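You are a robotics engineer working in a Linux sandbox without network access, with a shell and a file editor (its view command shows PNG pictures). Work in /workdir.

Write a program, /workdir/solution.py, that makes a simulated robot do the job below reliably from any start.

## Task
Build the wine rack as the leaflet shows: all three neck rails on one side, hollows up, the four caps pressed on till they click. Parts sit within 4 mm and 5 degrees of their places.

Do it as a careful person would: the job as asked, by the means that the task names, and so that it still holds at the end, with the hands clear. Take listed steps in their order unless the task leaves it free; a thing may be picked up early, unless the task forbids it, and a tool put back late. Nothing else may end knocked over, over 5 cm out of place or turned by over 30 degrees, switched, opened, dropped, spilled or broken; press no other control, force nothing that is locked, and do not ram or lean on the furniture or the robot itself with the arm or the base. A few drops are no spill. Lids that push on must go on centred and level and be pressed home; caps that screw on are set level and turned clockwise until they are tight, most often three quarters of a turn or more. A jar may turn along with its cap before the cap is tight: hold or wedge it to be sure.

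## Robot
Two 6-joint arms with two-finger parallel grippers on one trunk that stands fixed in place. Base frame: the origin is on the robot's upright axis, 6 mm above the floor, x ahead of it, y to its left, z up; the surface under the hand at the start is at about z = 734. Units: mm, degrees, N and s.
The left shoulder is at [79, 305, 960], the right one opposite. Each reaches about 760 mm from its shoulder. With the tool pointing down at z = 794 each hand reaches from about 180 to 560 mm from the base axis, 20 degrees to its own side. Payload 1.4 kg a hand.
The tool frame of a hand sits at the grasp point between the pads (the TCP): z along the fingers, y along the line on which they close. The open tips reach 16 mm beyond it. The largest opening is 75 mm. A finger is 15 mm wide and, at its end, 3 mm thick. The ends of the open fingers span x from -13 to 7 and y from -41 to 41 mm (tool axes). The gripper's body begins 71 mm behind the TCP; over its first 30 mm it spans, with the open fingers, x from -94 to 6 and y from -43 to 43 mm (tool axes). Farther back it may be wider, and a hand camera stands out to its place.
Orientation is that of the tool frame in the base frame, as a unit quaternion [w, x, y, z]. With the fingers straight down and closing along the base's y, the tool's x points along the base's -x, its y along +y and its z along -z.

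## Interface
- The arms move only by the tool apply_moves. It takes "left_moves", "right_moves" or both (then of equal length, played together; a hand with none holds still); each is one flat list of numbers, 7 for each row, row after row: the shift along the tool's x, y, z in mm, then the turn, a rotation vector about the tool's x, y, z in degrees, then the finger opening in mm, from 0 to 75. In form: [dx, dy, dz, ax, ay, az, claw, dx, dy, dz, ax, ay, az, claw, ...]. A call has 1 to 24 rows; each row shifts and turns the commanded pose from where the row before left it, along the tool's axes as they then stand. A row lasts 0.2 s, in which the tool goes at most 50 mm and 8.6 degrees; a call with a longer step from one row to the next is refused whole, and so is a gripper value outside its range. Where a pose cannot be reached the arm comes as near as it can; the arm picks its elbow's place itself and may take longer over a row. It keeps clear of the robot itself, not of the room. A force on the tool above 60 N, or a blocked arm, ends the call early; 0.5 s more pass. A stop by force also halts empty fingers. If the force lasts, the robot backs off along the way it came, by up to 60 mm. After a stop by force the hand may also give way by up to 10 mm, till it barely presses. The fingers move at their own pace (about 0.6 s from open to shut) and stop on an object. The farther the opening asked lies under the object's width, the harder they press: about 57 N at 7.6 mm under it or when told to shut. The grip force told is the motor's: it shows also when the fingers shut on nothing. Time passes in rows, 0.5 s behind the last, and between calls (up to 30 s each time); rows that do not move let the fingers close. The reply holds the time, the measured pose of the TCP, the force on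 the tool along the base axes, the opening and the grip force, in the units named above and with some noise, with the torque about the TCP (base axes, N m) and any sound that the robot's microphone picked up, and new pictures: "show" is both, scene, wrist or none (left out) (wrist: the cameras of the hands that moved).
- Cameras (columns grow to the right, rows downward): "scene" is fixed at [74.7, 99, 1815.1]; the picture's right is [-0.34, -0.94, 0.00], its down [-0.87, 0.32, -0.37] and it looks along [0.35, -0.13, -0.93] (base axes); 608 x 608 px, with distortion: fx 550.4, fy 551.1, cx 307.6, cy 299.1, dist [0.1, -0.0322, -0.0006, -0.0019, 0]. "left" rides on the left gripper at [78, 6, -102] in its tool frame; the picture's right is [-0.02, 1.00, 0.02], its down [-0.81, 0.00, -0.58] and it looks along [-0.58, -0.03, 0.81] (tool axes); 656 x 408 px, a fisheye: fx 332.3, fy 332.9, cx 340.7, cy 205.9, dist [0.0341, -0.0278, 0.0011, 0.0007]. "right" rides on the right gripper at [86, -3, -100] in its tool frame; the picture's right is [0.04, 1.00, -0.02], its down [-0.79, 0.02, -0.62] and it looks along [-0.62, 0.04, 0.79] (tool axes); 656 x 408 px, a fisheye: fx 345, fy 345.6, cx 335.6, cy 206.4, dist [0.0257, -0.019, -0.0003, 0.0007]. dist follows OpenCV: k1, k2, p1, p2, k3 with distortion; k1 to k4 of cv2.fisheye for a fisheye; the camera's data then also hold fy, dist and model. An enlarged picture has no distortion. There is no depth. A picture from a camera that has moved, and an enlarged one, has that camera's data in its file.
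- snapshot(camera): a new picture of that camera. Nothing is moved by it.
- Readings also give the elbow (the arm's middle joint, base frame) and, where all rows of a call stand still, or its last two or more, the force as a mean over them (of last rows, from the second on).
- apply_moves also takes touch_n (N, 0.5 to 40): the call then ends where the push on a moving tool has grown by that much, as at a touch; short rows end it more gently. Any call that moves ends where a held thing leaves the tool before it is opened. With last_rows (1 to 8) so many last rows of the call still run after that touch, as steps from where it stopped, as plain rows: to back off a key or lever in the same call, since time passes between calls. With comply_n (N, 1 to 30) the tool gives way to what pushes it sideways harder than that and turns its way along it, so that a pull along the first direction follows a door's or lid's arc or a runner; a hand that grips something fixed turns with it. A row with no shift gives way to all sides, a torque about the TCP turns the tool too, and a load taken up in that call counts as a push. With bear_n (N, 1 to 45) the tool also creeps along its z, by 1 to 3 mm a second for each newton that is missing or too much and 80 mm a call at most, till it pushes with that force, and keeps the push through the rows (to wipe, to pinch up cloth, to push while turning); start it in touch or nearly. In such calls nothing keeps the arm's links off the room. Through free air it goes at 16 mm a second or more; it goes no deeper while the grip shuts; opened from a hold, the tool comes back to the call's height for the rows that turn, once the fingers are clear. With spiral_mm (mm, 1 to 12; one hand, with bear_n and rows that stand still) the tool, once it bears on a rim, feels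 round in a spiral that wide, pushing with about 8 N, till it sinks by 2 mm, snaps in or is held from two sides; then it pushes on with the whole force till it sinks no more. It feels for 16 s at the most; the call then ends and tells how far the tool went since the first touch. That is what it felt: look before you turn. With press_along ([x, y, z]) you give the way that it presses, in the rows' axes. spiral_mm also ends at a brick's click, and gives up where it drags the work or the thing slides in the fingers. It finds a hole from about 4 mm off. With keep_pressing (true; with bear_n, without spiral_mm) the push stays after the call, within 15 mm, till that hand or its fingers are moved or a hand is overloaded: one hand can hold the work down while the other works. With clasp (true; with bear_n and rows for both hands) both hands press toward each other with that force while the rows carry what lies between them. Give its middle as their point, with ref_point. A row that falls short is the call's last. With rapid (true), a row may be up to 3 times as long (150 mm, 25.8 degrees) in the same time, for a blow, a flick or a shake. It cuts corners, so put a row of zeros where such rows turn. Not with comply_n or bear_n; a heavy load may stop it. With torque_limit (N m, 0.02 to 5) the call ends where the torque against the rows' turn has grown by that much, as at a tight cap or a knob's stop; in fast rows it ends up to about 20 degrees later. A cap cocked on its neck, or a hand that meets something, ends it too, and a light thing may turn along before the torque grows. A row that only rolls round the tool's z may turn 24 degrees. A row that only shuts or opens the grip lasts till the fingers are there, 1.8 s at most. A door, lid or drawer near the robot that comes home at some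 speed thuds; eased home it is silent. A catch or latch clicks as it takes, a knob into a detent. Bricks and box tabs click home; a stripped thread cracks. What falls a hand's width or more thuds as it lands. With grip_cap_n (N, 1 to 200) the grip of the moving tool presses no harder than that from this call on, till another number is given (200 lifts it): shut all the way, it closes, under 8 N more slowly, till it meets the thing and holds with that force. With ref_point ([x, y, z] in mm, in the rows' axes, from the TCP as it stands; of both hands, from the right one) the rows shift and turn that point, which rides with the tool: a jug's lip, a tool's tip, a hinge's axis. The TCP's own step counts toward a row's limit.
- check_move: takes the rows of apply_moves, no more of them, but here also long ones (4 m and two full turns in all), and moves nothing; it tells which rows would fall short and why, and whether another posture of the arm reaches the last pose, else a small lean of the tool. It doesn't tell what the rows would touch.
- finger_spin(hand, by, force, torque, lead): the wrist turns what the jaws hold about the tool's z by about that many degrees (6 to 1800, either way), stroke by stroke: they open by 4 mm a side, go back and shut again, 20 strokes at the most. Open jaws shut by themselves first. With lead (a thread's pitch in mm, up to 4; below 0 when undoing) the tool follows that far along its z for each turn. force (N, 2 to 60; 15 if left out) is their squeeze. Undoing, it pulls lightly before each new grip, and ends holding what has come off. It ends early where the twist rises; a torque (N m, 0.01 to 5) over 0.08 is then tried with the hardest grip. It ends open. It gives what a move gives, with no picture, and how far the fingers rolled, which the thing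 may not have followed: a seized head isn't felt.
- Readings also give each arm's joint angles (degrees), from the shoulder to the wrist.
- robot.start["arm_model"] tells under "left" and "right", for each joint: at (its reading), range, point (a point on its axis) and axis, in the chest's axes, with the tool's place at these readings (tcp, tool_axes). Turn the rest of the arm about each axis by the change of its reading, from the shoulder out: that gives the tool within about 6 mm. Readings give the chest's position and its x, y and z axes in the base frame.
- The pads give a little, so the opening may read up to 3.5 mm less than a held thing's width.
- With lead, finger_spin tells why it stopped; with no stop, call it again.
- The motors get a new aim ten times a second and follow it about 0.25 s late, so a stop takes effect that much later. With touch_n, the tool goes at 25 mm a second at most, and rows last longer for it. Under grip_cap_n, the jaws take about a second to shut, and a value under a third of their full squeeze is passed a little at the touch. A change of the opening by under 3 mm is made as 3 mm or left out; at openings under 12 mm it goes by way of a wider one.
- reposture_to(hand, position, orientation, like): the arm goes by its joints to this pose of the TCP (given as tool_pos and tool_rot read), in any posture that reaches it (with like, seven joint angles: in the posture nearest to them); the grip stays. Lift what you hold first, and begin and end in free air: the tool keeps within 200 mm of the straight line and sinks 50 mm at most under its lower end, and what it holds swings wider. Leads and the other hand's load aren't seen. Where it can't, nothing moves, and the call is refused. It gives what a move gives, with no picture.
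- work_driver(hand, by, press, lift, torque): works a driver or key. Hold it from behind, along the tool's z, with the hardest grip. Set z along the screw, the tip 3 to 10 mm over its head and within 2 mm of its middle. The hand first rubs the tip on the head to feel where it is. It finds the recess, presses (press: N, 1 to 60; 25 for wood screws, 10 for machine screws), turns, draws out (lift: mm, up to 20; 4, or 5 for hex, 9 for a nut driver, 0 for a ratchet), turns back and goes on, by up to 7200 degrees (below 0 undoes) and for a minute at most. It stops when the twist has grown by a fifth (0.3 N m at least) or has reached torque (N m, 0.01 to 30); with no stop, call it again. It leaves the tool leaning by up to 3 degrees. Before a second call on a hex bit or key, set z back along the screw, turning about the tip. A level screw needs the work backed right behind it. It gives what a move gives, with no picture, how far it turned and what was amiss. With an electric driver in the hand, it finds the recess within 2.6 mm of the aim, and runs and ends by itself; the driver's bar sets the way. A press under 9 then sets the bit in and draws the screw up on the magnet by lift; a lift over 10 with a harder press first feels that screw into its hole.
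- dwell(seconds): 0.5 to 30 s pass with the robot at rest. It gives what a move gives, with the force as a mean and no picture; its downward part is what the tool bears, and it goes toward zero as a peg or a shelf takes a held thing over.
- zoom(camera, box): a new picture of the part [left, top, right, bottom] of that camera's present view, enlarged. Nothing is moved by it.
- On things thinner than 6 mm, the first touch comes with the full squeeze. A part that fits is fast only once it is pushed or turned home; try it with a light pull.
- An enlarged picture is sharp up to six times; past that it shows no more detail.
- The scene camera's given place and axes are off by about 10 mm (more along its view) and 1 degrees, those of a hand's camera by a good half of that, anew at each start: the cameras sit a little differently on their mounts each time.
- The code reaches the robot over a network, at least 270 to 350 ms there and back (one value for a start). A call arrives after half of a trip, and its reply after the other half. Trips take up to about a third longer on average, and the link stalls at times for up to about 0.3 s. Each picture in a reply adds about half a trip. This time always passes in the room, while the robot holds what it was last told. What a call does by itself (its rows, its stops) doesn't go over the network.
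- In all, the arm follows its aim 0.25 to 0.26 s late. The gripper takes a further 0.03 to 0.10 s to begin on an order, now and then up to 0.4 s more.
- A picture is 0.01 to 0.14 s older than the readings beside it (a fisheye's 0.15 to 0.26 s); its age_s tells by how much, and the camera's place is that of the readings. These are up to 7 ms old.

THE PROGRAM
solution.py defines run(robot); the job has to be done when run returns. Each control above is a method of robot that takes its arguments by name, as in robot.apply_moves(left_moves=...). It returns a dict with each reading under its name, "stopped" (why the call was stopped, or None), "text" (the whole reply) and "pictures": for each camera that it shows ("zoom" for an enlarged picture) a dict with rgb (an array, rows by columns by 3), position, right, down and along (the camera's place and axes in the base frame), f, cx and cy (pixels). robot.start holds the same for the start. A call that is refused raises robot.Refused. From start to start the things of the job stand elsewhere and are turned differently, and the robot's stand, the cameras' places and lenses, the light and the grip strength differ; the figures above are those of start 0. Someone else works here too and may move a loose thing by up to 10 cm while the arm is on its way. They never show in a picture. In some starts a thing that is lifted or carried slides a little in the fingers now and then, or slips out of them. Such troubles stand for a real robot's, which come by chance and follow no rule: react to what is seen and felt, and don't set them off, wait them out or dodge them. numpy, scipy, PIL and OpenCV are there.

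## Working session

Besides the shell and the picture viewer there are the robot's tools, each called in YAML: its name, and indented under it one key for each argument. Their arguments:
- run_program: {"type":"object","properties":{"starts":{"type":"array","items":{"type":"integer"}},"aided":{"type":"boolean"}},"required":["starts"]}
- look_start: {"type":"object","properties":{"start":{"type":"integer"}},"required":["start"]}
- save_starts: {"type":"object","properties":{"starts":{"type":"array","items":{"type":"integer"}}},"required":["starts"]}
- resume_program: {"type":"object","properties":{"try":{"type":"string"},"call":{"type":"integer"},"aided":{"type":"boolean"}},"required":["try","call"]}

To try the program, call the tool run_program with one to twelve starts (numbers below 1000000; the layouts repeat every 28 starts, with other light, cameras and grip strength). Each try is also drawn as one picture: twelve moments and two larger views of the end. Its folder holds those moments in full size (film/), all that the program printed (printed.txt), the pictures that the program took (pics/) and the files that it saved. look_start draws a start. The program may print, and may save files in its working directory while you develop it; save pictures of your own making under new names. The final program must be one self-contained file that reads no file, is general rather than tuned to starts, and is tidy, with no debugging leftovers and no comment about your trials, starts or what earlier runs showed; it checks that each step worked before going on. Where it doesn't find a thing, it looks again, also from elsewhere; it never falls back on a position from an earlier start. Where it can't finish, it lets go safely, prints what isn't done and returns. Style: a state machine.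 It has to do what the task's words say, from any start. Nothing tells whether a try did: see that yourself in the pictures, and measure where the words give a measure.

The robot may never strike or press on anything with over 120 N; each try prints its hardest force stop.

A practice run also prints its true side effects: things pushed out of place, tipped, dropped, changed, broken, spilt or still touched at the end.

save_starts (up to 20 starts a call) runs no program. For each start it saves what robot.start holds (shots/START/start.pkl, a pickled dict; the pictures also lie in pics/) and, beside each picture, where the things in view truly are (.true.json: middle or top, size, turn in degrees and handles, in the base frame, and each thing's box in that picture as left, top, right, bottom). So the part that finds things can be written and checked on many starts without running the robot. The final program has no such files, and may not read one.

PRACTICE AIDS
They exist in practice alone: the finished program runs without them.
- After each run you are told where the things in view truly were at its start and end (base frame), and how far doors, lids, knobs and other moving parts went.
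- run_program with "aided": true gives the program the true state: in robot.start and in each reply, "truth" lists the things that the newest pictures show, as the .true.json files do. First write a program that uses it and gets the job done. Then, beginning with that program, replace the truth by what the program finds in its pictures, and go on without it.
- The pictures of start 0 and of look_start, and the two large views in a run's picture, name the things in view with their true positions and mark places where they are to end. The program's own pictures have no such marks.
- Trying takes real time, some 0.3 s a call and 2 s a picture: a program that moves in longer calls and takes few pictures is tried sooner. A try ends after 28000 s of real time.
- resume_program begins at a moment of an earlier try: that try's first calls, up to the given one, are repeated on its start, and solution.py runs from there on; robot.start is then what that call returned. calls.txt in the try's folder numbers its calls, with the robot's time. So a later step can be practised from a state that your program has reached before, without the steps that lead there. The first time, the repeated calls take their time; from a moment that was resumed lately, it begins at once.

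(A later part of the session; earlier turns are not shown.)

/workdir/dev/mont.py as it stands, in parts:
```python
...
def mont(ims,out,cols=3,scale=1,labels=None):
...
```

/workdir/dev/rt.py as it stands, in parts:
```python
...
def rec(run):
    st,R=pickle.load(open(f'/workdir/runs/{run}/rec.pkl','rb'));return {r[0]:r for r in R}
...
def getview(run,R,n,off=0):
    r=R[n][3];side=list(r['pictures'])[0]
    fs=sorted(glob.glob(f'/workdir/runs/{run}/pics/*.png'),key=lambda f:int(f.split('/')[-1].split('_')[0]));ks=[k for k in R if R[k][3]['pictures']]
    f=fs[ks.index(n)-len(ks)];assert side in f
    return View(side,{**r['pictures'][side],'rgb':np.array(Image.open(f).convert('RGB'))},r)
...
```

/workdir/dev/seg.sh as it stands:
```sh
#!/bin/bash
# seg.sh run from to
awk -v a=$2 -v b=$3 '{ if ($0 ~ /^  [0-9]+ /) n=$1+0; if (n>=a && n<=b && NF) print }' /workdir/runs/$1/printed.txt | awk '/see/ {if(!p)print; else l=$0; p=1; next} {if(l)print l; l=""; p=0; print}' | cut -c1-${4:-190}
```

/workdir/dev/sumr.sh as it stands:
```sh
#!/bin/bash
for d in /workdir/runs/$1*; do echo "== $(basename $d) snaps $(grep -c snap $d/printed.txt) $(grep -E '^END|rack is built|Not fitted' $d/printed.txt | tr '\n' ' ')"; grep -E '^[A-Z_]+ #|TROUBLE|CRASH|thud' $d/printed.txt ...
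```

run_program:
  starts: [183,184,185,186,188,189,190,192,193,195]

```text
start 183: the program ran to its end; ended at 1958 s after 838 calls; force stops 0; side effects: none; picture: runs/028_start183/film.png
truly, at the start (base frame, mm): wine rack base middle [427.0, 40.0, 774.0], turned 83.0 degrees; neck rail middle [604.0, 400.0, 752.0], turned -79.0 degrees; bottle rail middle [472.0, 404.0, 752.0], turned -95.0 degrees; rack upright middle [470.0, -166.0, 809.0], turned 147.0 degrees; rack upright middle [492.0, -197.0, 809.0], turned -163.0 degrees; rack upright middle [476.0, -249.0, 809.0], turned 155.0 degrees; rack upright middle [463.0, -319.0, 809.0], turned -102.0 degrees; neck rail middle [340.0, 377.0, 752.0], turned -94.0 degrees; bottle rail middle [535.0, 377.0, 752.0], turned -91.0 degrees; rack upright middle [530.0, -150.0, 809.0], turned -109.0 degrees; rack upright middle [533.0, -198.0, 809.0], turned 33.0 degrees; rack upright middle [543.0, -296.0, 809.0], turned 79.0 degrees; rack upright middle [537.0, -354.0, 809.0], turned -155.0 degrees; neck rail middle [421.0, 385.0, 752.0], turned -99.0 degrees; bottle rail middle [286.0, 406.0, 752.0], turned -99.0 degrees; side tie middle [349.0, -217.0, 740.0], turned 60.0 degrees
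truly, at the end (base frame, mm): wine rack base middle [396.0, 44.0, 774.0], turned 116.0 degrees; neck rail middle [471.0, 82.0, 771.0], turned -64.0 degrees; bottle rail middle [321.0, 7.0, 988.0], turned 116.0 degrees; rack upright middle [270.0, 112.0, 855.0], turned -176.0 degrees; rack upright middle [419.0, 186.0, 855.0], turned -162.0 degrees; rack upright middle [523.0, -23.0, 855.0], turned -165.0 degrees; rack upright middle [373.0, -97.0, 855.0], turned -61.0 degrees; neck rail middle [471.0, 82.0, 879.0], turned 116.0 degrees; bottle rail middle [322.0, 8.0, 879.0], turned 116.0 degrees; rack upright middle [419.0, 186.0, 964.0], turned -74.0 degrees; rack upright middle [522.0, -24.0, 964.0], turned 45.0 degrees; rack upright middle [270.0, 112.0, 964.0], turned 137.0 degrees; rack upright middle [373.0, -98.0, 964.0], turned -116.0 degrees; neck rail middle [471.0, 81.0, 988.0], turned 116.0 degrees; bottle rail middle [322.0, 8.0, 771.0], turned 116.0 degrees; side tie middle [344.0, 149.0, 1012.0], turned 26.0 degrees

start 184: the program ran to its end; ended at 1974 s after 770 calls; force stops 0; side effects: none; picture: runs/028_start184/film.png
truly, at the start (base frame, mm): wine rack base middle [371.0, 195.0, 787.0], turned 174.0 degrees; neck rail middle [422.0, 505.0, 766.0], turned 96.0 degrees; bottle rail middle [242.0, 516.0, 766.0], turned 88.0 degrees; rack upright middle [347.0, -62.0, 821.0], turned -119.0 degrees; rack upright middle [347.0, -122.0, 821.0], turned -125.0 degrees; rack upright middle [346.0, -182.0, 821.0], turned -171.0 degrees; rack upright middle [339.0, -224.0, 821.0], turned -99.0 degrees; neck rail middle [310.0, 472.0, 766.0], turned -85.0 degrees; bottle rail middle [482.0, 445.0, 766.0], turned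 -92.0 degrees; rack upright middle [419.0, -82.0, 821.0], turned -34.0 degrees; rack upright middle [407.0, -138.0, 821.0], turned -141.0 degrees; rack upright middle [395.0, -171.0, 821.0], turned -178.0 degrees; rack upright middle [411.0, -224.0, 821.0], turned 5.0 degrees; neck rail middle [363.0, 496.0, 766.0], turned -86.0 degrees; bottle rail middle [555.0, 480.0, 766.0], turned -102.0 degrees; side tie middle [178.0, -109.0, 755.0], turned -94.0 degrees
truly, at the end (base frame, mm): wine rack base middle [372.0, 168.0, 787.0], turned 141.0 degrees; neck rail middle [423.0, 231.0, 993.0], turned -39.0 degrees; bottle rail middle [322.0, 106.0, 889.0], turned -39.0 degrees; rack upright middle [335.0, 301.0, 866.0], turned -59.0 degrees; rack upright middle [510.0, 160.0, 866.0], turned -87.0 degrees; rack upright middle [409.0, 35.0, 866.0], turned -159.0 degrees; rack upright middle [234.0, 176.0, 866.0], turned -44.0 degrees; neck rail middle [422.0, 231.0, 784.0], turned 141.0 degrees; bottle rail middle [322.0, 105.0, 784.0], turned 141.0 degrees; rack upright middle [511.0, 160.0, 970.0], turned -8.0 degrees; rack upright middle [335.0, 301.0, 970.0], turned -96.0 degrees; rack upright middle [234.0, 176.0, 970.0], turned -160.0 degrees; rack upright middle [409.0, 35.0, 970.0], turned 24.0 degrees; neck rail middle [423.0, 231.0, 889.0], turned 141.0 degrees; bottle rail middle [322.0, 105.0, 993.0], turned 141.0 degrees; side tie middle [460.0, 98.0, 1016.0], turned 51.0 degrees

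start 185: the program ran to its end; ended at 2077 s after 798 calls; force stops 0; side effects: none; picture: runs/028_start185/film.png
truly, at the start (base frame, mm): wine rack base middle [396.0, 225.0, 773.0], turned -92.0 degrees; neck rail middle [199.0, 464.0, 753.0], turned -79.0 degrees; bottle rail middle [362.0, 506.0, 753.0], turned -90.0 degrees; rack upright middle [437.0, 33.0, 806.0], turned 152.0 degrees; rack upright middle [426.0, -17.0, 806.0], turned -117.0 degrees; rack upright middle [407.0, -70.0, 806.0], turned -1.0 degrees; rack upright middle [414.0, -128.0, 806.0], turned -160.0 degrees; neck rail middle [506.0, 545.0, 753.0], turned 104.0 degrees; bottle rail middle [433.0, 545.0, 753.0], turned -76.0 degrees; rack upright middle [488.0, 1.0, 806.0], turned -49.0 degrees; rack upright middle [470.0, -69.0, 806.0], turned -73.0 degrees; rack upright middle [472.0, -122.0, 806.0], turned 156.0 degrees; rack upright middle [447.0, -162.0, 806.0], turned 124.0 degrees; neck rail middle [319.0, 498.0, 753.0], turned -87.0 degrees; bottle rail middle [254.0, 519.0, 753.0], turned -82.0 degrees; side tie middle [291.0, -136.0, 743.0], turned -100.0 degrees
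truly, at the end (base frame, mm): wine rack base middle [343.0, 173.0, 773.0], turned -71.0 degrees; neck rail middle [416.0, 198.0, 870.0], turned 109.0 degrees; bottle rail middle [271.0, 149.0, 969.0], turned 109.0 degrees; rack upright middle [381.0, 299.0, 848.0], turned -160.0 degrees; rack upright middle [237.0, 250.0, 848.0], turned -129.0 degrees; rack upright middle [450.0, 97.0, 848.0], turned 6.0 degrees; rack upright middle [306.0, 48.0, 848.0], turned -135.0 degrees; neck rail middle [415.0, 198.0, 771.0], turned -71.0 degrees; bottle rail middle [271.0, 149.0, 870.0], turned 109.0 degrees; rack upright middle [450.0, 97.0, 947.0], turned -37.0 degrees; rack upright middle [381.0, 299.0, 947.0], turned -27.0 degrees; rack upright middle [306.0, 48.0, 947.0], turned 171.0 degrees; rack upright middle [236.0, 249.0, 947.0], turned 174.0 degrees; neck rail middle [415.0, 198.0, 969.0], turned 109.0 degrees; bottle rail middle [271.0, 149.0, 771.0], turned 109.0 degrees; side tie middle [309.0, 274.0, 991.0], turned 19.0 degrees

start 186: the program ran to its end; ended at 1775 s after 736 calls; force stops 0; side effects: none; picture: runs/028_start186/film.png
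truly, at the start (base frame, mm): wine rack base middle [430.0, 109.0, 769.0], turned -88.0 degrees; neck rail middle [533.0, 414.0, 749.0], turned 68.0 degrees; bottle rail middle [456.0, 435.0, 749.0], turned -106.0 degrees; rack upright middle [504.0, -105.0, 803.0], turned 152.0 degrees; rack upright middle [485.0, -179.0, 803.0], turned -126.0 degrees; rack upright middle [494.0, -232.0, 803.0], turned 9.0 degrees; rack upright middle [475.0, -263.0, 803.0], turned -93.0 degrees; neck rail middle [343.0, 435.0, 749.0], turned -95.0 degrees; bottle rail middle [609.0, 345.0, 749.0], turned -96.0 degrees; rack upright middle [558.0, -118.0, 803.0], turned -173.0 degrees; rack upright middle [535.0, -152.0, 803.0], turned -151.0 degrees; rack upright middle [546.0, -198.0, 803.0], turned -125.0 degrees; rack upright middle [546.0, -280.0, 803.0], turned 86.0 degrees; neck rail middle [392.0, 416.0, 749.0], turned -95.0 degrees; bottle rail middle [278.0, 383.0, 749.0], turned -99.0 degrees; side tie middle [253.0, -180.0, 738.0], turned -98.0 degrees
truly, at the end (base frame, mm): wine rack base middle [358.0, 109.0, 769.0], turned -59.0 degrees; neck rail middle [426.0, 150.0, 974.0], turned -59.0 degrees; bottle rail middle [289.0, 69.0, 974.0], turned 121.0 degrees; rack upright middle [483.0, 54.0, 847.0], turned 175.0 degrees; rack upright middle [232.0, 165.0, 847.0], turned -65.0 degrees; rack upright middle [346.0, -27.0, 847.0], turned -3.0 degrees; rack upright middle [369.0, 246.0, 847.0], turned -31.0 degrees; neck rail middle [427.0, 150.0, 870.0], turned 121.0 degrees; bottle rail middle [289.0, 69.0, 766.0], turned 121.0 degrees; rack upright middle [369.0, 246.0, 951.0], turned -129.0 degrees; rack upright middle [483.0, 54.0, 951.0], turned -130.0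 degrees; rack upright middle [232.0, 165.0, 951.0], turned -82.0 degrees; rack upright middle [346.0, -28.0, 951.0], turned 127.0 degrees; neck rail middle [426.0, 150.0, 766.0], turned 121.0 degrees; bottle rail middle [289.0, 69.0, 870.0], turned 121.0 degrees; side tie middle [301.0, 205.0, 997.0], turned 31.0 degrees

start 188: the program ran to its end; ended at 1615 s after 665 calls; force stops 0; side effects: none; picture: runs/028_start188/film.png
truly, at the start (base frame, mm): wine rack base middle [436.0, 154.0, 768.0], turned -77.0 degrees; neck rail middle [252.0, 442.0, 749.0], turned -88.0 degrees; bottle rail middle [451.0, 438.0, 749.0], turned -89.0 degrees; rack upright middle [412.0, -66.0, 800.0], turned 66.0 degrees; rack upright middle [409.0, -103.0, 800.0], turned -5.0 degrees; rack upright middle [409.0, -178.0, 800.0], turned -77.0 degrees; rack upright middle [408.0, -233.0, 800.0], turned -37.0 degrees; neck rail middle [319.0, 458.0, 749.0], turned -96.0 degrees; bottle rail middle [494.0, 496.0, 749.0], turned -90.0 degrees; rack upright middle [458.0, -60.0, 800.0], turned -90.0 degrees; rack upright middle [452.0, -103.0, 800.0], turned -126.0 degrees; rack upright middle [451.0, -202.0, 800.0], turned 66.0 degrees; rack upright middle [448.0, -240.0, 800.0], turned -90.0 degrees; neck rail middle [380.0, 461.0, 749.0], turned -106.0 degrees; bottle rail middle [548.0, 487.0, 749.0], turned -86.0 degrees; side tie middle [270.0, -131.0, 739.0], turned -82.0 degrees
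truly, at the end (base frame, mm): wine rack base middle [436.0, 155.0, 768.0], turned -77.0 degrees; neck rail middle [508.0, 172.0, 862.0], turned 103.0 degrees; bottle rail middle [363.0, 137.0, 959.0], turned 103.0 degrees; rack upright middle [484.0, 273.0, 841.0], turned 110.0 degrees; rack upright middle [339.0, 239.0, 841.0], turned 19.0 degrees; rack upright middle [387.0, 36.0, 841.0], turned -73.0 degrees; rack upright middle [532.0, 71.0, 841.0], turned -13.0 degrees; neck rail middle [508.0, 172.0, 959.0], turned 103.0 degrees; bottle rail middle [363.0, 138.0, 862.0], turned 103.0 degrees; rack upright middle [484.0, 273.0, 938.0], turned -67.0 degrees; rack upright middle [339.0, 239.0, 937.0], turned -104.0 degrees; rack upright middle [387.0, 36.0, 937.0], turned 47.0 degrees; rack upright middle [532.0, 71.0, 938.0], turned -47.0 degrees; neck rail middle [508.0, 172.0, 766.0], turned 103.0 degrees; bottle rail middle [363.0, 138.0, 766.0], turned -77.0 degrees; side tie middle [411.0, 256.0, 980.0], turned 14.0 degrees

start 189: the program ran to its end; ended at 1695 s after 707 calls; force stops 0; side effects: none; picture: runs/028_start189/film.png
truly, at the start (base frame, mm): wine rack base middle [342.0, 223.0, 778.0], turned -180.0 degrees; neck rail middle [337.0, 609.0, 758.0], turned 100.0 degrees; bottle rail middle [385.0, 593.0, 758.0], turned -83.0 degrees; rack upright middle [401.0, 20.0, 810.0], turned 118.0 degrees; rack upright middle [422.0, -8.0, 810.0], turned 134.0 degrees; rack upright middle [425.0, -78.0, 810.0], turned -8.0 degrees; rack upright middle [426.0, -116.0, 810.0], turned 46.0 degrees; neck rail middle [235.0, 586.0, 758.0], turned -69.0 degrees; bottle rail middle [180.0, 583.0, 758.0], turned 108.0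 degrees; rack upright middle [477.0, 21.0, 810.0], turned -148.0 degrees; rack upright middle [469.0, -36.0, 810.0], turned 63.0 degrees; rack upright middle [485.0, -69.0, 810.0], turned -160.0 degrees; rack upright middle [478.0, -107.0, 810.0], turned 155.0 degrees; neck rail middle [304.0, 535.0, 758.0], turned -81.0 degrees; bottle rail middle [461.0, 606.0, 758.0], turned -73.0 degrees; side tie middle [267.0, -175.0, 748.0], turned -75.0 degrees
truly, at the end (base frame, mm): wine rack base middle [372.0, 197.0, 778.0], turned -157.0 degrees; neck rail middle [401.0, 128.0, 972.0], turned 23.0 degrees; bottle rail middle [342.0, 267.0, 874.0], turned -157.0 degrees; rack upright middle [499.0, 169.0, 852.0], turned 175.0 degrees; rack upright middle [304.0, 86.0, 852.0], turned 33.0 degrees; rack upright middle [244.0, 226.0, 852.0], turned 31.0 degrees; neck rail middle [402.0, 128.0, 874.0], turned -157.0 degrees; bottle rail middle [343.0, 267.0, 972.0], turned 23.0 degrees; rack upright middle [499.0, 169.0, 950.0], turned -162.0 degrees; rack upright middle [245.0, 226.0, 950.0], turned -134.0 degrees; rack upright middle [304.0, 87.0, 950.0], turned 155.0 degrees; neck rail middle [401.0, 128.0, 775.0], turned -157.0 degrees; bottle rail middle [342.0, 267.0, 775.0], turned -157.0 degrees; side tie middle [470.0, 238.0, 994.0], turned -67.0 degrees; side tie middle [274.0, 156.0, 994.0], turned -67.0 degrees; end cap middle [499.0, 169.0, 1010.0], turned -135.0 degrees

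start 190: the program ran to its end; ended at 1920 s after 792 calls; force stops 0; side effects: none; picture: runs/028_start190/film.png
truly, at the start (base frame, mm): wine rack base middle [474.0, 76.0, 770.0], turned -2.0 degrees; neck rail middle [294.0, 236.0, 751.0], turned -93.0 degrees; bottle rail middle [533.0, 403.0, 751.0], turned -96.0 degrees; rack upright middle [448.0, -122.0, 802.0], turned 92.0 degrees; rack upright middle [444.0, -179.0, 802.0], turned -91.0 degrees; rack upright middle [475.0, -201.0, 802.0], turned -42.0 degrees; rack upright middle [448.0, -260.0, 802.0], turned -146.0 degrees; neck rail middle [649.0, 378.0, 751.0], turned 73.0 degrees; bottle rail middle [582.0, 338.0, 751.0], turned -111.0 degrees; rack upright middle [501.0, -116.0, 802.0], turned -130.0 degrees; rack upright middle [503.0, -151.0, 802.0], turned -133.0 degrees; rack upright middle [518.0, -233.0, 802.0], turned -115.0 degrees; rack upright middle [509.0, -292.0, 802.0], turned -93.0 degrees; neck rail middle [470.0, 361.0, 751.0], turned 93.0 degrees; bottle rail middle [416.0, 417.0, 751.0], turned 90.0 degrees; side tie middle [252.0, -356.0, 740.0], turned -104.0 degrees
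truly, at the end (base frame, mm): wine rack base middle [388.0, 97.0, 770.0], turned -33.0 degrees; neck rail middle [348.0, 33.0, 962.0], turned -33.0 degrees; bottle rail middle [428.0, 160.0, 865.0], turned 148.0 degrees; rack upright middle [436.0, -23.0, 843.0], turned 122.0 degrees; rack upright middle [340.0, 216.0, 843.0], turned -43.0 degrees; rack upright middle [517.0, 103.0, 843.0], turned -14.0 degrees; rack upright middle [259.0, 90.0, 843.0], turned -78.0 degrees; neck rail middle [348.0, 33.0, 768.0], turned -33.0 degrees; bottle rail middle [429.0, 160.0, 962.0], turned 147.0 degrees; rack upright middle [517.0, 103.0, 941.0], turned -104.0 degrees; rack upright middle [340.0, 216.0, 941.0], turned -87.0 degrees; rack upright middle [436.0, -23.0, 941.0], turned -68.0 degrees; rack upright middle [259.0, 90.0, 941.0], turned -22.0 degrees; neck rail middle [348.0, 33.0, 865.0], turned -33.0 degrees; bottle rail middle [428.0, 160.0, 768.0], turned -32.0 degrees; side tie middle [300.0, 153.0, 984.0], turned 57.0 degrees

start 192: the program ran to its end; ended at 1415 s after 524 calls; force stops 0; side effects: none; picture: runs/028_start192/film.png
truly, at the start (base frame, mm): wine rack base middle [483.0, 60.0, 770.0], turned 110.0 degrees; neck rail middle [318.0, 81.0, 748.0], turned -82.0 degrees; bottle rail middle [423.0, 348.0, 748.0], turned -84.0 degrees; rack upright middle [509.0, -132.0, 805.0], turned -134.0 degrees; rack upright middle [496.0, -209.0, 805.0], turned -138.0 degrees; rack upright middle [495.0, -250.0, 805.0], turned 147.0 degrees; rack upright middle [500.0, -304.0, 805.0], turned 76.0 degrees; neck rail middle [368.0, 453.0, 748.0], turned -88.0 degrees; bottle rail middle [540.0, 430.0, 748.0], turned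 -87.0 degrees; rack upright middle [561.0, -118.0, 805.0], turned 148.0 degrees; rack upright middle [579.0, -219.0, 805.0], turned -15.0 degrees; rack upright middle [582.0, -271.0, 805.0], turned -157.0 degrees; rack upright middle [561.0, -321.0, 805.0], turned -137.0 degrees; neck rail middle [494.0, 380.0, 748.0], turned -85.0 degrees; bottle rail middle [645.0, 413.0, 748.0], turned -105.0 degrees; side tie middle [344.0, -277.0, 737.0], turned -89.0 degrees
truly, at the end (base frame, mm): wine rack base middle [601.0, 16.0, 770.0], turned 40.0 degrees; neck rail middle [654.0, -47.0, 874.0], turned -140.0 degrees; bottle rail middle [548.0, 79.0, 874.0], turned 40.0 degrees; rack upright middle [565.0, -122.0, 850.0], turned 165.0 degrees; rack upright middle [636.0, 153.0, 850.0], turned -158.0 degrees; rack upright middle [742.0, 27.0, 850.0], turned 141.0 degrees; rack upright middle [459.0, 5.0, 850.0], turned 53.0 degrees; neck rail middle [368.0, 453.0, 748.0], turned -88.0 degrees; bottle rail middle [540.0, 430.0, 748.0], turned -87.0 degrees; rack upright middle [742.0, 27.0, 957.0], turned 140.0 degrees; rack upright middle [583.0, -265.0, 805.0], turned -18.0 degrees; rack upright middle [324.0, -434.0, 797.0], turned 169.0 degrees; rack upright middle [580.0, -442.0, 744.0], turned 88.0 degrees; neck rail middle [654.0, -47.0, 767.0], turned 40.0 degrees; bottle rail middle [548.0, 79.0, 767.0], turned 40.0 degrees; side tie middle [344.0, -277.0, 737.0], turned -89.0 degrees

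start 193: the program ran to its end; ended at 1414 s after 493 calls; force stops 0; side effects: none; picture: runs/028_start193/film.png
truly, at the start (base frame, mm): wine rack base middle [478.0, 85.0, 779.0], turned -177.0 degrees; neck rail middle [631.0, 365.0, 757.0], turned -105.0 degrees; bottle rail middle [330.0, 447.0, 757.0], turned -96.0 degrees; rack upright middle [441.0, -132.0, 814.0], turned 43.0 degrees; rack upright middle [461.0, -162.0, 814.0], turned 159.0 degrees; rack upright middle [443.0, -223.0, 814.0], turned -157.0 degrees; rack upright middle [438.0, -288.0, 814.0], turned 118.0 degrees; neck rail middle [539.0, 382.0, 757.0], turned -104.0 degrees; bottle rail middle [585.0, 408.0, 757.0], turned -103.0 degrees; rack upright middle [502.0, -129.0, 814.0], turned 38.0 degrees; rack upright middle [517.0, -176.0, 814.0], turned -89.0 degrees; rack upright middle [503.0, -255.0, 814.0], turned 48.0 degrees; rack upright middle [497.0, -292.0, 814.0], turned -92.0 degrees; neck rail middle [459.0, 335.0, 757.0], turned 75.0 degrees; bottle rail middle [399.0, 389.0, 757.0], turned -96.0 degrees; side tie middle [273.0, 66.0, 746.0], turned 79.0 degrees
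truly, at the end (base frame, mm): wine rack base middle [394.0, 73.0, 779.0], turned -158.0 degrees; neck rail middle [425.0, -4.0, 776.0], turned -158.0 degrees; bottle rail middle [351.0, 190.0, 874.0], turned -179.0 degrees; rack upright middle [468.0, 193.0, 860.0], turned 115.0 degrees; rack upright middle [490.0, 289.0, 751.0], turned -10.0 degrees; rack upright middle [533.0, 39.0, 860.0], turned -124.0 degrees; rack upright middle [317.0, -47.0, 860.0], turned 172.0 degrees; neck rail middle [539.0, 383.0, 757.0], turned -104.0 degrees; bottle rail middle [585.0, 408.0, 757.0], turned -103.0 degrees; rack upright middle [502.0, -129.0, 814.0], turned 38.0 degrees; rack upright middle [517.0, -176.0, 814.0], turned -89.0 degrees; rack upright middle [503.0, -255.0, 814.0], turned 48.0 degrees; rack upright middle [497.0, -292.0, 814.0], turned -92.0 degrees; neck rail middle [424.0, -4.0, 884.0], turned 22.0 degrees; bottle rail middle [363.0, 150.0, 776.0], turned -158.0 degrees; side tie middle [234.0, -269.0, 746.0], turned 83.0 degrees

start 195: the program ran to its end; ended at 1807 s after 732 calls; force stops 0; side effects: none; picture: runs/028_start195/film.png
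truly, at the start (base frame, mm): wine rack base middle [450.0, 179.0, 785.0], turned -62.0 degrees; neck rail middle [263.0, 466.0, 765.0], turned -76.0 degrees; bottle rail middle [426.0, 466.0, 765.0], turned -91.0 degrees; rack upright middle [456.0, -41.0, 817.0], turned -105.0 degrees; rack upright middle [466.0, -88.0, 817.0], turned -62.0 degrees; rack upright middle [485.0, -122.0, 817.0], turned -123.0 degrees; rack upright middle [500.0, -174.0, 817.0], turned -24.0 degrees; neck rail middle [226.0, 374.0, 765.0], turned 96.0 degrees; bottle rail middle [382.0, 498.0, 765.0], turned -87.0 degrees; rack upright middle [522.0, 0.0, 817.0], turned 168.0 degrees; rack upright middle [518.0, -45.0, 817.0], turned 126.0 degrees; rack upright middle [566.0, -91.0, 817.0], turned -77.0 degrees; rack upright middle [559.0, -182.0, 817.0], turned 110.0 degrees; neck rail middle [322.0, 489.0, 765.0], turned 104.0 degrees; bottle rail middle [525.0, 514.0, 765.0], turned -71.0 degrees; side tie middle [262.0, -29.0, 755.0], turned 95.0 degrees
truly, at the end (base frame, mm): wine rack base middle [359.0, 140.0, 785.0], turned -37.0 degrees; neck rail middle [406.0, 201.0, 881.0], turned 143.0 degrees; bottle rail middle [313.0, 80.0, 980.0], turned 143.0 degrees; rack upright middle [320.0, 265.0, 859.0], turned -82.0 degrees; rack upright middle [398.0, 15.0, 859.0], turned -43.0 degrees; rack upright middle [490.0, 136.0, 859.0], turned -117.0 degrees; neck rail middle [405.0, 200.0, 782.0], turned 143.0 degrees; bottle rail middle [313.0, 80.0, 881.0], turned 143.0 degrees; rack upright middle [321.0, 265.0, 958.0], turned -173.0 degrees; rack upright middle [490.0, 136.0, 958.0], turned -53.0 degrees; neck rail middle [405.0, 200.0, 980.0], turned -38.0 degrees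; bottle rail middle [313.0, 79.0, 782.0], turned 142.0 degrees; side tie middle [274.0, 205.0, 1002.0], turned 52.0 degrees; side tie middle [444.0, 75.0, 1002.0], turned -127.0 degrees; end cap middle [397.0, 15.0, 1018.0], turned -106.0 degrees; end cap middle [490.0, 136.0, 1018.0], turned 165.0 degrees
```

```bash
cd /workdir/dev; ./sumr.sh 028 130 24
```

```text
== 028_start183 snaps 4 The rack is built. END t2724 cpu168 
INSERT #211 done 2 t689 
TROUBLE the lower upright does not go on ['insert']
INSERT #223 done 2 t716 
TROUBLE the lower upright does not go on ['insert']
INSERT #237 done 2 t744 
TROUBLE the lower upright does not go on ['insert']
INSERT #303 done 3 t904 
TROUBLE the lower upright does not go on ['insert']
== 028_start184 snaps 4 The rack is built. END t2782 cpu180 
REACH #127 done 2 t514 left side tie cost 500 tilt 17 lean -30 at [5.5 13.5 19.5] from [178.0 -109.3 749.9] to spot [222.8 -112.7 
TROUBLE there is no room for the arm ['reach', 'reach_for', 'travel', 'way']
CHOOSE #131 done 2 t522 
SEARCH #131 done 2 t522 
CHOOSE #213 done 4 t743 
SEARCH #213 done 4 t743 
CARRY #242 done 4 t813 
TROUBLE stopped in row 10 (right hand): the held thing left the tool; the commanded pose is now the measured one ['carry', 'travel
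CHOOSE #246 done 4 t828 
SEARCH #246 done 4 t828 
== 028_start185 snaps 4 The rack is built. END t2791 cpu222 
CHOOSE #609 done 17 t2046 
SEARCH #609 done 17 t2046 
CHOOSE #638 done 17 t2121 
SEARCH #638 done 17 t2121 
CHOOSE #664 done 17 t2204 
SEARCH #664 done 17 t2204 
CARRY #688 done 17 t2267 
TROUBLE there is no clear way for the arm ['carry', 'travel', 'way']
== 028_start186 snaps 4 The rack is built. END t2573 cpu187 
GRASP #525 done 14 t1658 
TROUBLE something holds up the left hand ['grasp', 'straddle', 'steer', 'check_free']
CHOOSE #537 done 14 t1676 
SEARCH #537 done 14 t1676 
== 028_start188 snaps 4 The rack is built. END t2405 cpu175 
== 028_start189 snaps 4 The rack is built. END t2450 cpu170 
SLIDE_BASE #37 done 0 t285 
TROUBLE the base is not where it was ['slide_base']
CHOOSE #43 done 0 t309 
FIND_RACK #43 done 0 t309 
== 028_start190 snaps 4 The rack is built. END t2977 cpu192 
INSERT #625 done 15 t1982 
TROUBLE the side tie does not go on ['insert']
INSERT #640 done 15 t2057 
TROUBLE the side tie does not go on ['insert']
WITHDRAW #787 done 20 t2966 
TROUBLE a pose is out of reach ['withdraw', 'move', 'reading_at']
== 028_start192 snaps 0 Not fitted: 3 x upper upright, 1 x neck rail, 1 x bottle rail, 2 x side tie, 4 x cap END t1601 cpu189 
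REACH #403 done 9 t1222 right cap cost 504 tilt -19 lean -50 at [6.4 20.0 23.6] from [764.6 -156.3 731.8] to spot [734.1 -189.4 73
TROUBLE stopped in row 8 (right hand): the arm was blocked (hand on something outside); the commanded pose is now the measured one
CHOOSE #409 done 9 t1270 
SEARCH #409 done 9 t1270 
CHOOSE #418 done 9 t1290 
SEARCH #418 done 9 t1290 
CARRY #437 done 9 t1329 
TROUBLE the upper upright or the rack does not show where it should ['carry']
CHOOSE #453 done 9 t1371 
FIND_RACK #453 done 9 t1371 
CHOOSE #495 done 9 t1503 
SEARCH #495 done 9 t1503 
TROUBLE a part is not to be seen ['search']
== 028_start193 snaps 0 Not fitted: 2 x bottle rail, 4 x upper upright, 1 x neck rail, 2 x side tie, 4 x cap END t1561 cpu203 
INSERT #355 done 6 t1049 
  363 l6 gap22.4 F[4.3 -4.2 0.3] goal[0.0 0.3 30.2 -0.0 -0.2 0.1] heard: thud 
CHOOSE #407 done 7 t1196 
SEARCH #407 done 7 t1196 
TROUBLE a part is not to be seen ['search']
CHOOSE #449 done 7 t1371 
SEARCH #449 done 7 t1371 
TROUBLE a part is not to be seen ['search']
== 028_start195 snaps 4 The rack is built. END t2599 cpu177 
```

```bash
cd /workdir/dev; grep -E "^REACH|^SLIDE" ../runs/028_start193/printed.txt | cut -c1-170; ./seg.sh 028_start193 352 385 180
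```

```text
REACH #37 done 0 t311 right side tie cost 1 tilt 5 lean 0 at [-2.5 0.0 19.0] from [273.4 64.7 739.6] to spot [234.0 -269.9 739.6]
SLIDE_BASE #60 done 0 t367 
REACH #89 done 0 t432 left neck rail cost 28 tilt 35 lean -8 at [-5.1 0.0 20.8] from [631.0 363.8 740.1] to spot [562.2 -25.5 740.1]
REACH #122 done 0 t500 right cap cost 19 tilt 42 lean 20 at [-7.8 -4.7 22.3] from [679.8 -38.0 740.2] to spot [369.2 -218.1 740.2]
REACH #151 done 0 t577 right neck rail cost 3 tilt 25 lean 0 at [-5.1 0.0 21.7] from [562.8 -26.5 740.1] to seat [425.1 -10.9 758.8]
REACH #188 done 1 t658 left bottle rail cost 2 tilt 0 lean 0 at [-4.2 0.0 23.7] from [399.2 387.7 740.2] to seat [366.5 144.7 758.8]
REACH #219 done 2 t731 right lower upright cost 2 tilt 35 lean 0 at [-4.8 -1.8 95.4] from [443.9 -223.7 748.6] to seat [533.9 31.6 793.9]
REACH #248 done 3 t802 left lower upright cost 2 tilt 40 lean 0 at [-2.6 4.4 95.0] from [442.0 -133.0 748.4] to seat [474.7 187.2 793.9]
REACH #279 done 4 t877 right lower upright cost 1 tilt 15 lean 0 at [-4.5 -1.6 97.2] from [461.7 -162.1 748.4] to seat [257.8 104.3 793.9]
REACH #310 done 5 t946 right lower upright cost 1 tilt 10 lean 0 at [-4.6 0.0 97.6] from [438.5 -288.8 748.4] to seat [316.4 -50.6 793.8]
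REACH #336 done 6 t1005 left neck rail cost 3 tilt 20 lean 0 at [-5.0 0.0 22.1] from [459.1 334.3 739.9] to seat [425.2 -9.8 866.4]
REACH #371 done 7 t1097 left bottle rail cost 1 tilt 5 lean 0 at [-4.4 0.0 23.4] from [330.1 446.3 740.0] to seat [369.5 146.9 866.6]
  352 l2 gap22.4 F[0.1 0.0 -3.2] goal[153.3 309.4 -116.5 0.1 0.0 54.0] 
    see base(0,0.80)[1.1 -0.1 0.5 -0.0 -0.1 0.1] neck rail(426,0.95)[0.4 -0.1 0.4 -0.2 -0.0 0.0] low: s1.0370
CARRY #352 done 6 t1033 
  353 l24 gap22.4 F[-4.0 1.0 -3.1] goal[113.7 188.0 91.7 -9.8 9.3 29.6] 
  354 l23 gap22.4 F[-1.6 1.6 -2.1] goal[0.8 0.4 69.1 0.1 0.2 -0.1] 
  355 l2 gap22.4 F[-0.1 -0.3 -0.9] goal[0.8 0.3 69.2 0.1 0.2 -0.1] 
    see base(566,0.95)[0.2 -0.3 0.0 -0.1 -0.0 0.1] neck rail(424,0.99)[0.4 -0.1 -0.3 -0.1 -0.1 0.1] low: s1.0370
INSERT #355 done 6 t1049 
  356 l3 gap22.4 F[2.6 -2.0 -0.5] goal[-1.4 1.4 61.5 0.6 0.4 -0.3] 
  357 l3 gap22.4 F[5.5 -5.1 0.7] goal[0.2 0.4 63.0 -0.2 -0.2 0.2] 
  358 l2 gap22.4 F[-2.1 2.2 -2.9] goal[0.1 -0.2 63.5 -0.4 -0.3 0.2] 
    see base(664,0.94)[-0.7 -1.0 0.1 -0.0 -0.0 -0.0] neck rail(423,0.99)[0.2 -0.1 -0.1 -0.0 -0.0 0.0] low: s1.0371
  359 l3 gap22.4 F[-0.3 0.7 -0.6] goal[0.5 -0.2 63.8 -0.3 -0.2 0.1] 
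  360 l3 gap22.4 F[-3.6 3.7 -3.2] goal[-1.1 -0.6 61.6 0.3 0.1 -0.0] 
  361 l5 gap22.4 F[6.3 -6.1 0.6] goal[-1.0 0.9 52.0 0.5 0.2 0.1] 
  362 l6 gap22.4 F[-0.8 0.4 -2.3] goal[-1.3 0.8 41.4 0.1 0.0 0.1] 
  363 l6 gap22.4 F[4.3 -4.2 0.3] goal[0.0 0.3 30.2 -0.0 -0.2 0.1] heard: thud 
  364 l6 gap22.4 F[3.3 -3.0 0.2] goal[0.1 -0.1 18.5 0.1 -0.2 0.0] 
  365 l6 gap22.4 F[2.7 -2.6 -0.0] goal[-0.2 -0.4 8.3 0.1 -0.2 0.0] 
  366 l6 gap22.4 F[6.2 -4.2 6.7] goal[0.3 0.1 -0.8 -0.0 -0.4 -0.4] 
RELEASE #366 done 6 t1082 
  367 l2 gap22.4 F[5.8 -4.0 5.9] goal[0.3 0.1 -0.9 -0.0 -0.4 -0.4] 
    see base(763,0.92)[1.0 -0.3 -0.4 0.1 0.0 -0.8] neck rail(423,0.99)[-0.0 -0.0 0.0 0.0 0.1 -0.0] low: s1.0371
  368 l3 gap22.4 F[-1.1 2.5 3.4] goal[0.9 0.1 -0.9 0.0 -0.3 0.1] 
  369 l4 gap38.5 F[-0.2 0.6 0.1] goal[1.5 0.7 0.1 0.0 -0.2 0.1] 
WITHDRAW #369 done 7 t1094 
  370 l5 gap38.5 F[-0.7 1.2 -1.2] 
  371 l2 gap38.5 F[1.8 -1.8 0.4] 
    see base(1365,0.97)[1.7 0.7 0.4 -0.0 -0.0 0.0] neck rail(613,0.99)[1.8 0.7 0.0 -0.0 -0.2 0.0] low: s1.0372
CHOOSE #371 done 7 t1096 
REACH #371 done 7 t1097 left bottle rail cost 1 tilt 5 lean 0 at [-4.4 0.0 23.4] from [330.1 446.3 740.0] to seat [369.5 146.9 866.6]
  372 l18 gap38.5 F[4.8 -4.1 1.2] grip[367.9 -176.9 -236.0 26.2 -5.6 47.8] 
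  373 l18 gap38.5 F[2.5 -0.2 2.4] grip[156.0 -212.2 -183.0 28.2 -5.1 23.8] 
  374 l17 gap38.5 F[2.5 1.6 -0.9] grip[-1.6 -3.1 -48.8 -0.2 -0.0 0.3] 
  375 l2 gap38.5 F[2.0 1.7 -1.0] grip[-1.6 -3.1 -48.8 -0.2 -0.0 0.3] 
    see base(0,0.80)[0.1 0.4 -0.3 0.0 -0.0 0.0] bottle rail(635,0.98)[0.7 0.2 0.1 0.0 -0.0 -0.1] low: s1.0372
GRASP #375 done 7 t1112 
  376 l4 gap38.5 F[0.3 -0.8 0.9] grip[-1.4 0.3 -37.6 -0.2 0.0 0.0] 
  377 l3 gap38.5 F[0.2 0.4 1.2] grip[0.0 0.5 -36.1 -0.1 -0.1 0.2] 
  378 l6 gap38.5 F[0.2 -0.1 1.8] grip[0.1 -1.1 -4.8 0.4 -0.2 -0.3] 
  379 l3 gap38.5 F[-0.4 -0.8 0.3] grip[0.8 1.2 -0.1 -0.0 0.2 0.0] 
  380 l3 gap38.5 F[-1.9 -1.8 0.6] grip[-0.5 -0.4 0.0 0.1 0.1 0.0] 
  381 l4 gap22.4 F[-0.4 -0.4 0.0] grip[-0.4 -0.3 -0.1 -0.0 0.0 0.0] 
  382 l4 gap22.4 F[0.3 -0.2 -3.5] goal[65.9 294.8 -117.7 -0.1 0.2 63.7] 
  383 l2 gap22.4 F[-0.0 0.1 -2.9] goal[65.9 294.8 -117.7 -0.1 0.2 63.7] 
    see base(0,0.80)[0.4 0.3 0.2 -0.0 0.0 0.1] bottle rail(427,0.97)[1.0 -0.0 0.3 -0.2 -0.9 0.2] low: s1.0372
CARRY #383 done 7 t1122 
  384 l19 gap22.4 F[0.2 0.3 -3.4] goal[70.9 107.5 10.7 0.4 -0.3 20.6] 
  385 l18 gap22.4 F[-2.7 1.7 -1.9] goal[1.8 2.7 69.7 0.1 0.3 -0.4] 
```

View /workdir/runs/028_start193/film.png

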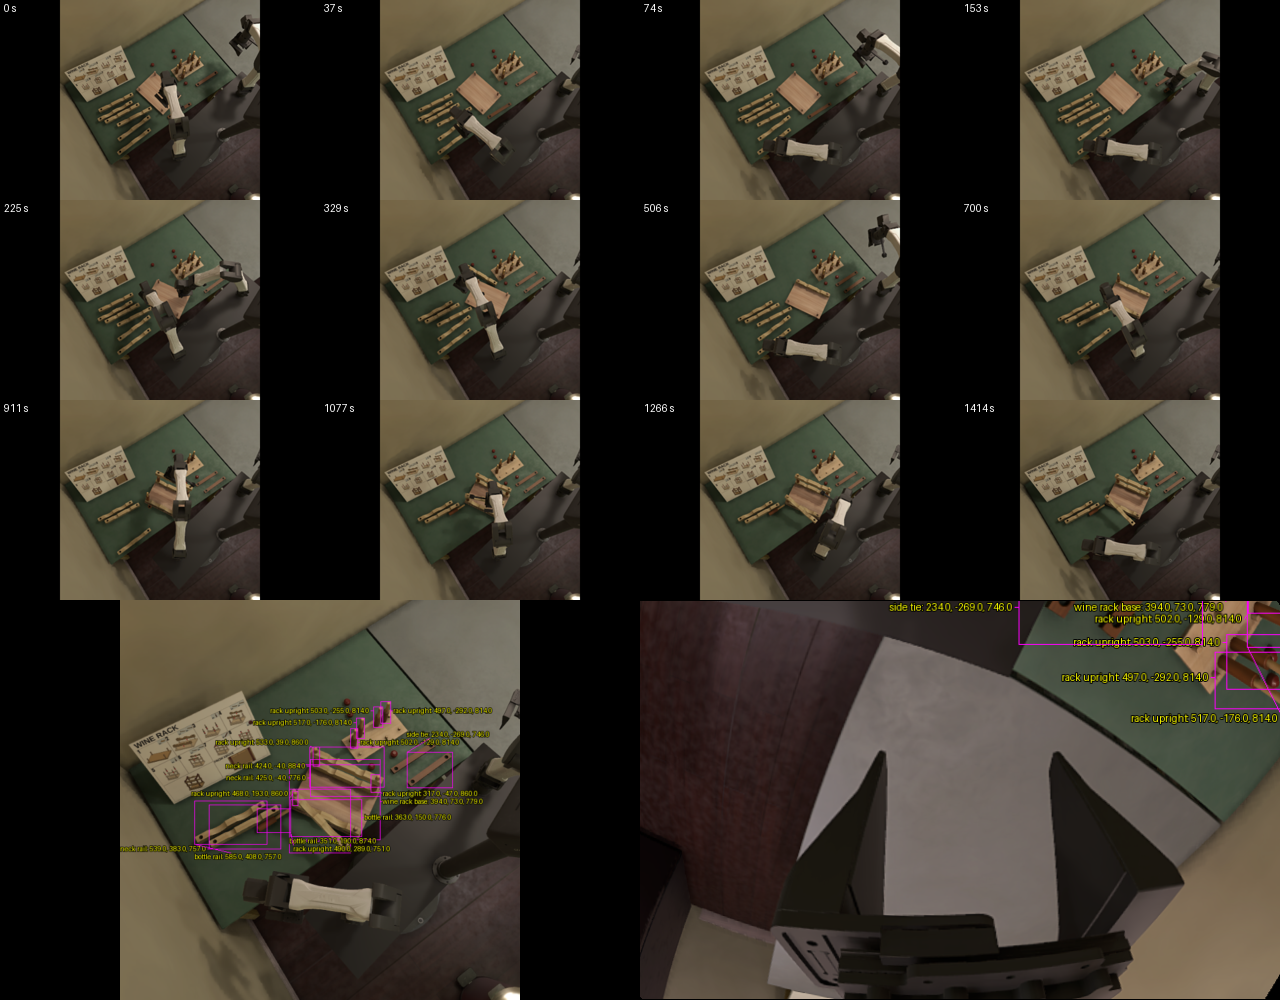

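```bash
cd /workdir/dev; ./seg.sh 028_start193 292 312 150; ./seg.sh 028_start193 334 345 150;  python -c "
from rt import *
R=rec('028_start193');print([(n,list(R[n][3]['pictures'])[0][0],R[n][3]['clock']) for n in R if R[n][3]['pictures'] and 280<n<410])"; ls ../runs/028_start193/film
```

```text
  292 r8 gap11.2 F[-0.3 0.3 -2.0] goal[-19.8 -336.1 -5.2 -0.4 0.0 -41.7] 
CARRY #292 done 4 t905 
  293 r13 gap11.2 F[-5.2 -5.3 -0.6] goal[21.2 -159.5 26.6 -0.3 0.0 -27.0] 
  294 r12 gap11.2 F[-0.5 0.3 0.1] goal[-3.4 -2.0 33.7 0.0 -0.3 -0.0] 
  295 r2 gap11.2 F[0.2 1.0 0.3] goal[-3.3 -2.0 33.7 0.0 -0.3 -0.0] 
    see base(1348,0.94)[0.5 0.2 0.1 0.1 -0.0 -0.1] lower upright(179,0.97)[-0.3 -0.0 0.4 0.1 0.0 -0.0] low: s1.0369
INSERT #295 done 4 t914 
  296 r3 gap11.2 F[-2.2 -4.0 -0.9] goal[0.9 0.5 33.1 -0.1 0.3 -0.0] 
  297 r3 gap11.2 F[0.9 2.1 1.3] goal[0.5 0.3 28.9 -0.1 0.3 -0.0] 
  298 r3 gap11.2 F[2.7 6.1 0.4] goal[-0.3 0.4 26.4 0.3 0.1 -0.1] 
  299 r3 gap11.2 F[0.2 0.3 -0.5] goal[0.3 0.8 28.1 0.2 -0.1 0.3] 
  300 r2 gap11.2 F[-0.7 -2.0 -1.1] goal[0.3 0.8 28.1 0.2 -0.2 0.5] 
    see base(1322,0.91)[-0.3 0.9 0.0 0.0 0.0 0.1] lower upright(182,0.97)[-0.2 -0.0 0.3 0.1 -0.1 -0.0] low: s1.0370
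  301 r3 gap11.2 F[-1.6 -3.1 -0.3] goal[0.7 0.1 27.6 0.3 -0.2 -0.1] 
  302 r3 gap11.2 F[-1.6 -3.4 -1.2] goal[-0.4 -1.1 26.7 -0.3 0.1 -0.0] 
  303 r5 gap11.2 F[0.9 1.3 1.2] goal[-1.1 -0.3 18.4 -0.3 0.2 0.0] 
  304 r6 gap11.2 F[-0.6 -0.4 0.2] goal[-1.4 -0.2 8.1 -0.1 0.2 0.0] 
  305 r6 gap11.2 F[1.7 3.0 5.1] goal[-0.9 0.2 0.5 -0.2 0.1 0.0] 
RELEASE #305 done 4 t933 
  306 r2 gap11.2 F[1.5 2.9 5.2] goal[-0.9 0.3 0.6 -0.2 0.1 0.0] 
    see base(1370,0.93)[-0.7 0.4 -0.2 0.0 0.0 0.0] lower upright(182,0.97)[-0.0 0.0 0.2 0.1 -0.1 -0.0] low: s1.0370
  307 r3 gap11.2 F[2.0 4.3 3.0] goal[0.3 -1.0 1.2 -0.1 -0.0 -0.0] 
  308 r4 gap28.3 F[0.2 0.3 0.0] goal[0.1 -1.0 1.6 -0.1 0.1 -0.0] 
WITHDRAW #308 done 5 t942 
  309 r5 gap28.3 F[0.9 1.2 -1.7] 
  310 r2 gap28.3 F[0.0 0.2 -1.2] 
    see base(1602,0.90)[-0.0 0.3 0.3 0.0 -0.0 -0.0] lower upright(357,0.97)[0.0 0.3 0.7 -0.0 -0.0 -0.0] low: s1.0370
CHOOSE #310 done 5 t945 
REACH #310 done 5 t946 right lower upright cost 1 tilt 10 lean 0 at [-4.6 0.0 97.6] from [438.5 -288.8 748.4] to seat [316.4 -50.6 793.8]
  311 r19 gap28.3 F[1.4 1.5 -0.5] grip[24.0 202.4 -101.7 -6.5 -2.1 -32.0] 
  312 r18 gap28.3 F[-0.3 -0.8 1.5] grip[-9.9 1.0 -47.5 -0.2 0.0 -0.3] 
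  334 r4 gap28.3 F[-0.3 -0.4 0.2] goal[0.3 0.0 0.6 0.1 -0.3 -0.1] 
WITHDRAW #334 done 6 t1001 
  335 r5 gap28.3 F[0.2 0.0 -2.2] 
  336 r2 gap28.3 F[0.4 0.6 -1.6] 
    see base(1620,0.97)[0.7 0.4 0.4 0.0 -0.1 -0.0] lower upright(381,0.98)[0.8 0.2 0.7 -0.1 -0.0 -0.0] low: s1.0370
CHOOSE #336 done 6 t1004 
REACH #336 done 6 t1005 left neck rail cost 3 tilt 20 lean 0 at [-5.0 0.0 22.1] from [459.1 334.3 739.9] to seat [425.2 -9.8 866.4]
  337 r17 gap28.3 F[4.0 1.0 1.7] 
  338 r17 gap28.3 F[2.4 -1.0 1.3] 
  339 r16 gap28.3 F[1.4 -2.1 1.9] 
  340 l4 gap39.2 F[-0.6 -1.8 -1.4] grip[-73.5 285.1 -223.7 6.2 20.6 35.6] 
  341 l19 gap39.2 F[-1.6 -0.5 -0.4] grip[-76.0 125.6 -127.0 -2.4 10.3 17.0] 
  342 l18 gap39.2 F[-3.1 0.4 0.5] grip[0.1 0.1 -48.5 -0.3 0.3 0.4] 
  343 l2 gap39.2 F[-2.6 0.6 0.6] grip[0.1 0.1 -48.5 -0.3 0.3 0.4] 
    see base(0,0.80)[-1.0 -0.4 -0.4 0.1 0.1 -0.2] neck rail(556,0.96)[-1.1 -0.4 -0.3 0.1 -0.0 -0.2] low: s1.0370
GRASP #343 done 6 t1022 
  344 l4 gap39.2 F[-0.3 -0.5 1.3] grip[-0.6 -1.8 -37.0 0.2 -0.1 -0.1] 
  345 l3 gap39.2 F[3.2 -0.3 -0.2] grip[1.0 0.7 -34.5 -0.1 -0.1 -0.0] 
[(284, 'r', 741.6), (291, 'r', 753.2), (295, 'r', 764.1), (300, 'r', 771.5), (306, 'r', 781.9), (310, 'r', 788.9), (313, 'r', 802.0), (321, 'r', 815.0), (324, 'r', 823.2), (327, 'r', 827.7), (332, 'r', 836.6), (336, 'r', 844.2), (343, 'l', 871.2), (352, 'l', 885.8), (355, 'l', 899.5), (358, 'l', 904.1), (367, 'l', 920.7), (371, 'l', 928.3), (375, 'l', 946.1), (383, 'l', 959.0), (386, 'l', 969.8), (389, 'l', 974.2), (399, 'l', 992.1), (403, 'l', 999.2), (406, 'l', 1008.9)]
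00_0s.png
01_37s.png
02_74s.png
03_153s.png
04_225s.png
05_329s.png
06_506s.png
07_700s.png
08_911s.png
09_1077s.png
10_1266s.png
11_1414s.png
```

```bash
cd /workdir/dev; python -c "
from rt import *
run='028_start193';R=rec(run)
ims=[getview(run,R,n).rgb for n in (336,355,367,386)]
f=np.array(Image.open('/workdir/runs/028_start193/film/08_911s.png').convert('RGB'))[150:450,170:520];print(f.shape)
ims.append(cv2.resize(f,None,fx=1.8,fy=1.8,interpolation=cv2.INTER_CUBIC))
mont(ims,'/workdir/v/a.png',2,1,[336,355,367,386,911])
for n in (353,354,361,362,363,364): print(n,R[n][3]['clock'],R[n][3]['left_joint angles'],R[n][3]['left_tool_pos'])"
```

```text
(250, 350, 3)
353 892.8 [8.9, 25.9, 0.0, 71.8, 71.0, 93.2, 61.5] [463.2, 207.3, 982.2]
354 898.2 [42.3, 45.5, 0.0, 44.5, 79.7, 106.3, 62.7] [419.4, -14.1, 961.0]
361 909.4 [42.6, 44.5, 0.0, 50.0, 75.7, 106.5, 63.3] [416.8, -15.7, 944.5]
362 911.4 [42.7, 43.5, 0.0, 54.1, 72.2, 106.5, 63.4] [416.5, -15.9, 933.9]
363 913.4 [42.6, 43.3, 0.0, 57.1, 69.2, 106.6, 63.3] [417.9, -16.0, 922.7]
364 915.4 [42.7, 43.4, 0.0, 59.6, 66.7, 106.7, 63.3] [418.1, -16.5, 911.0]
```

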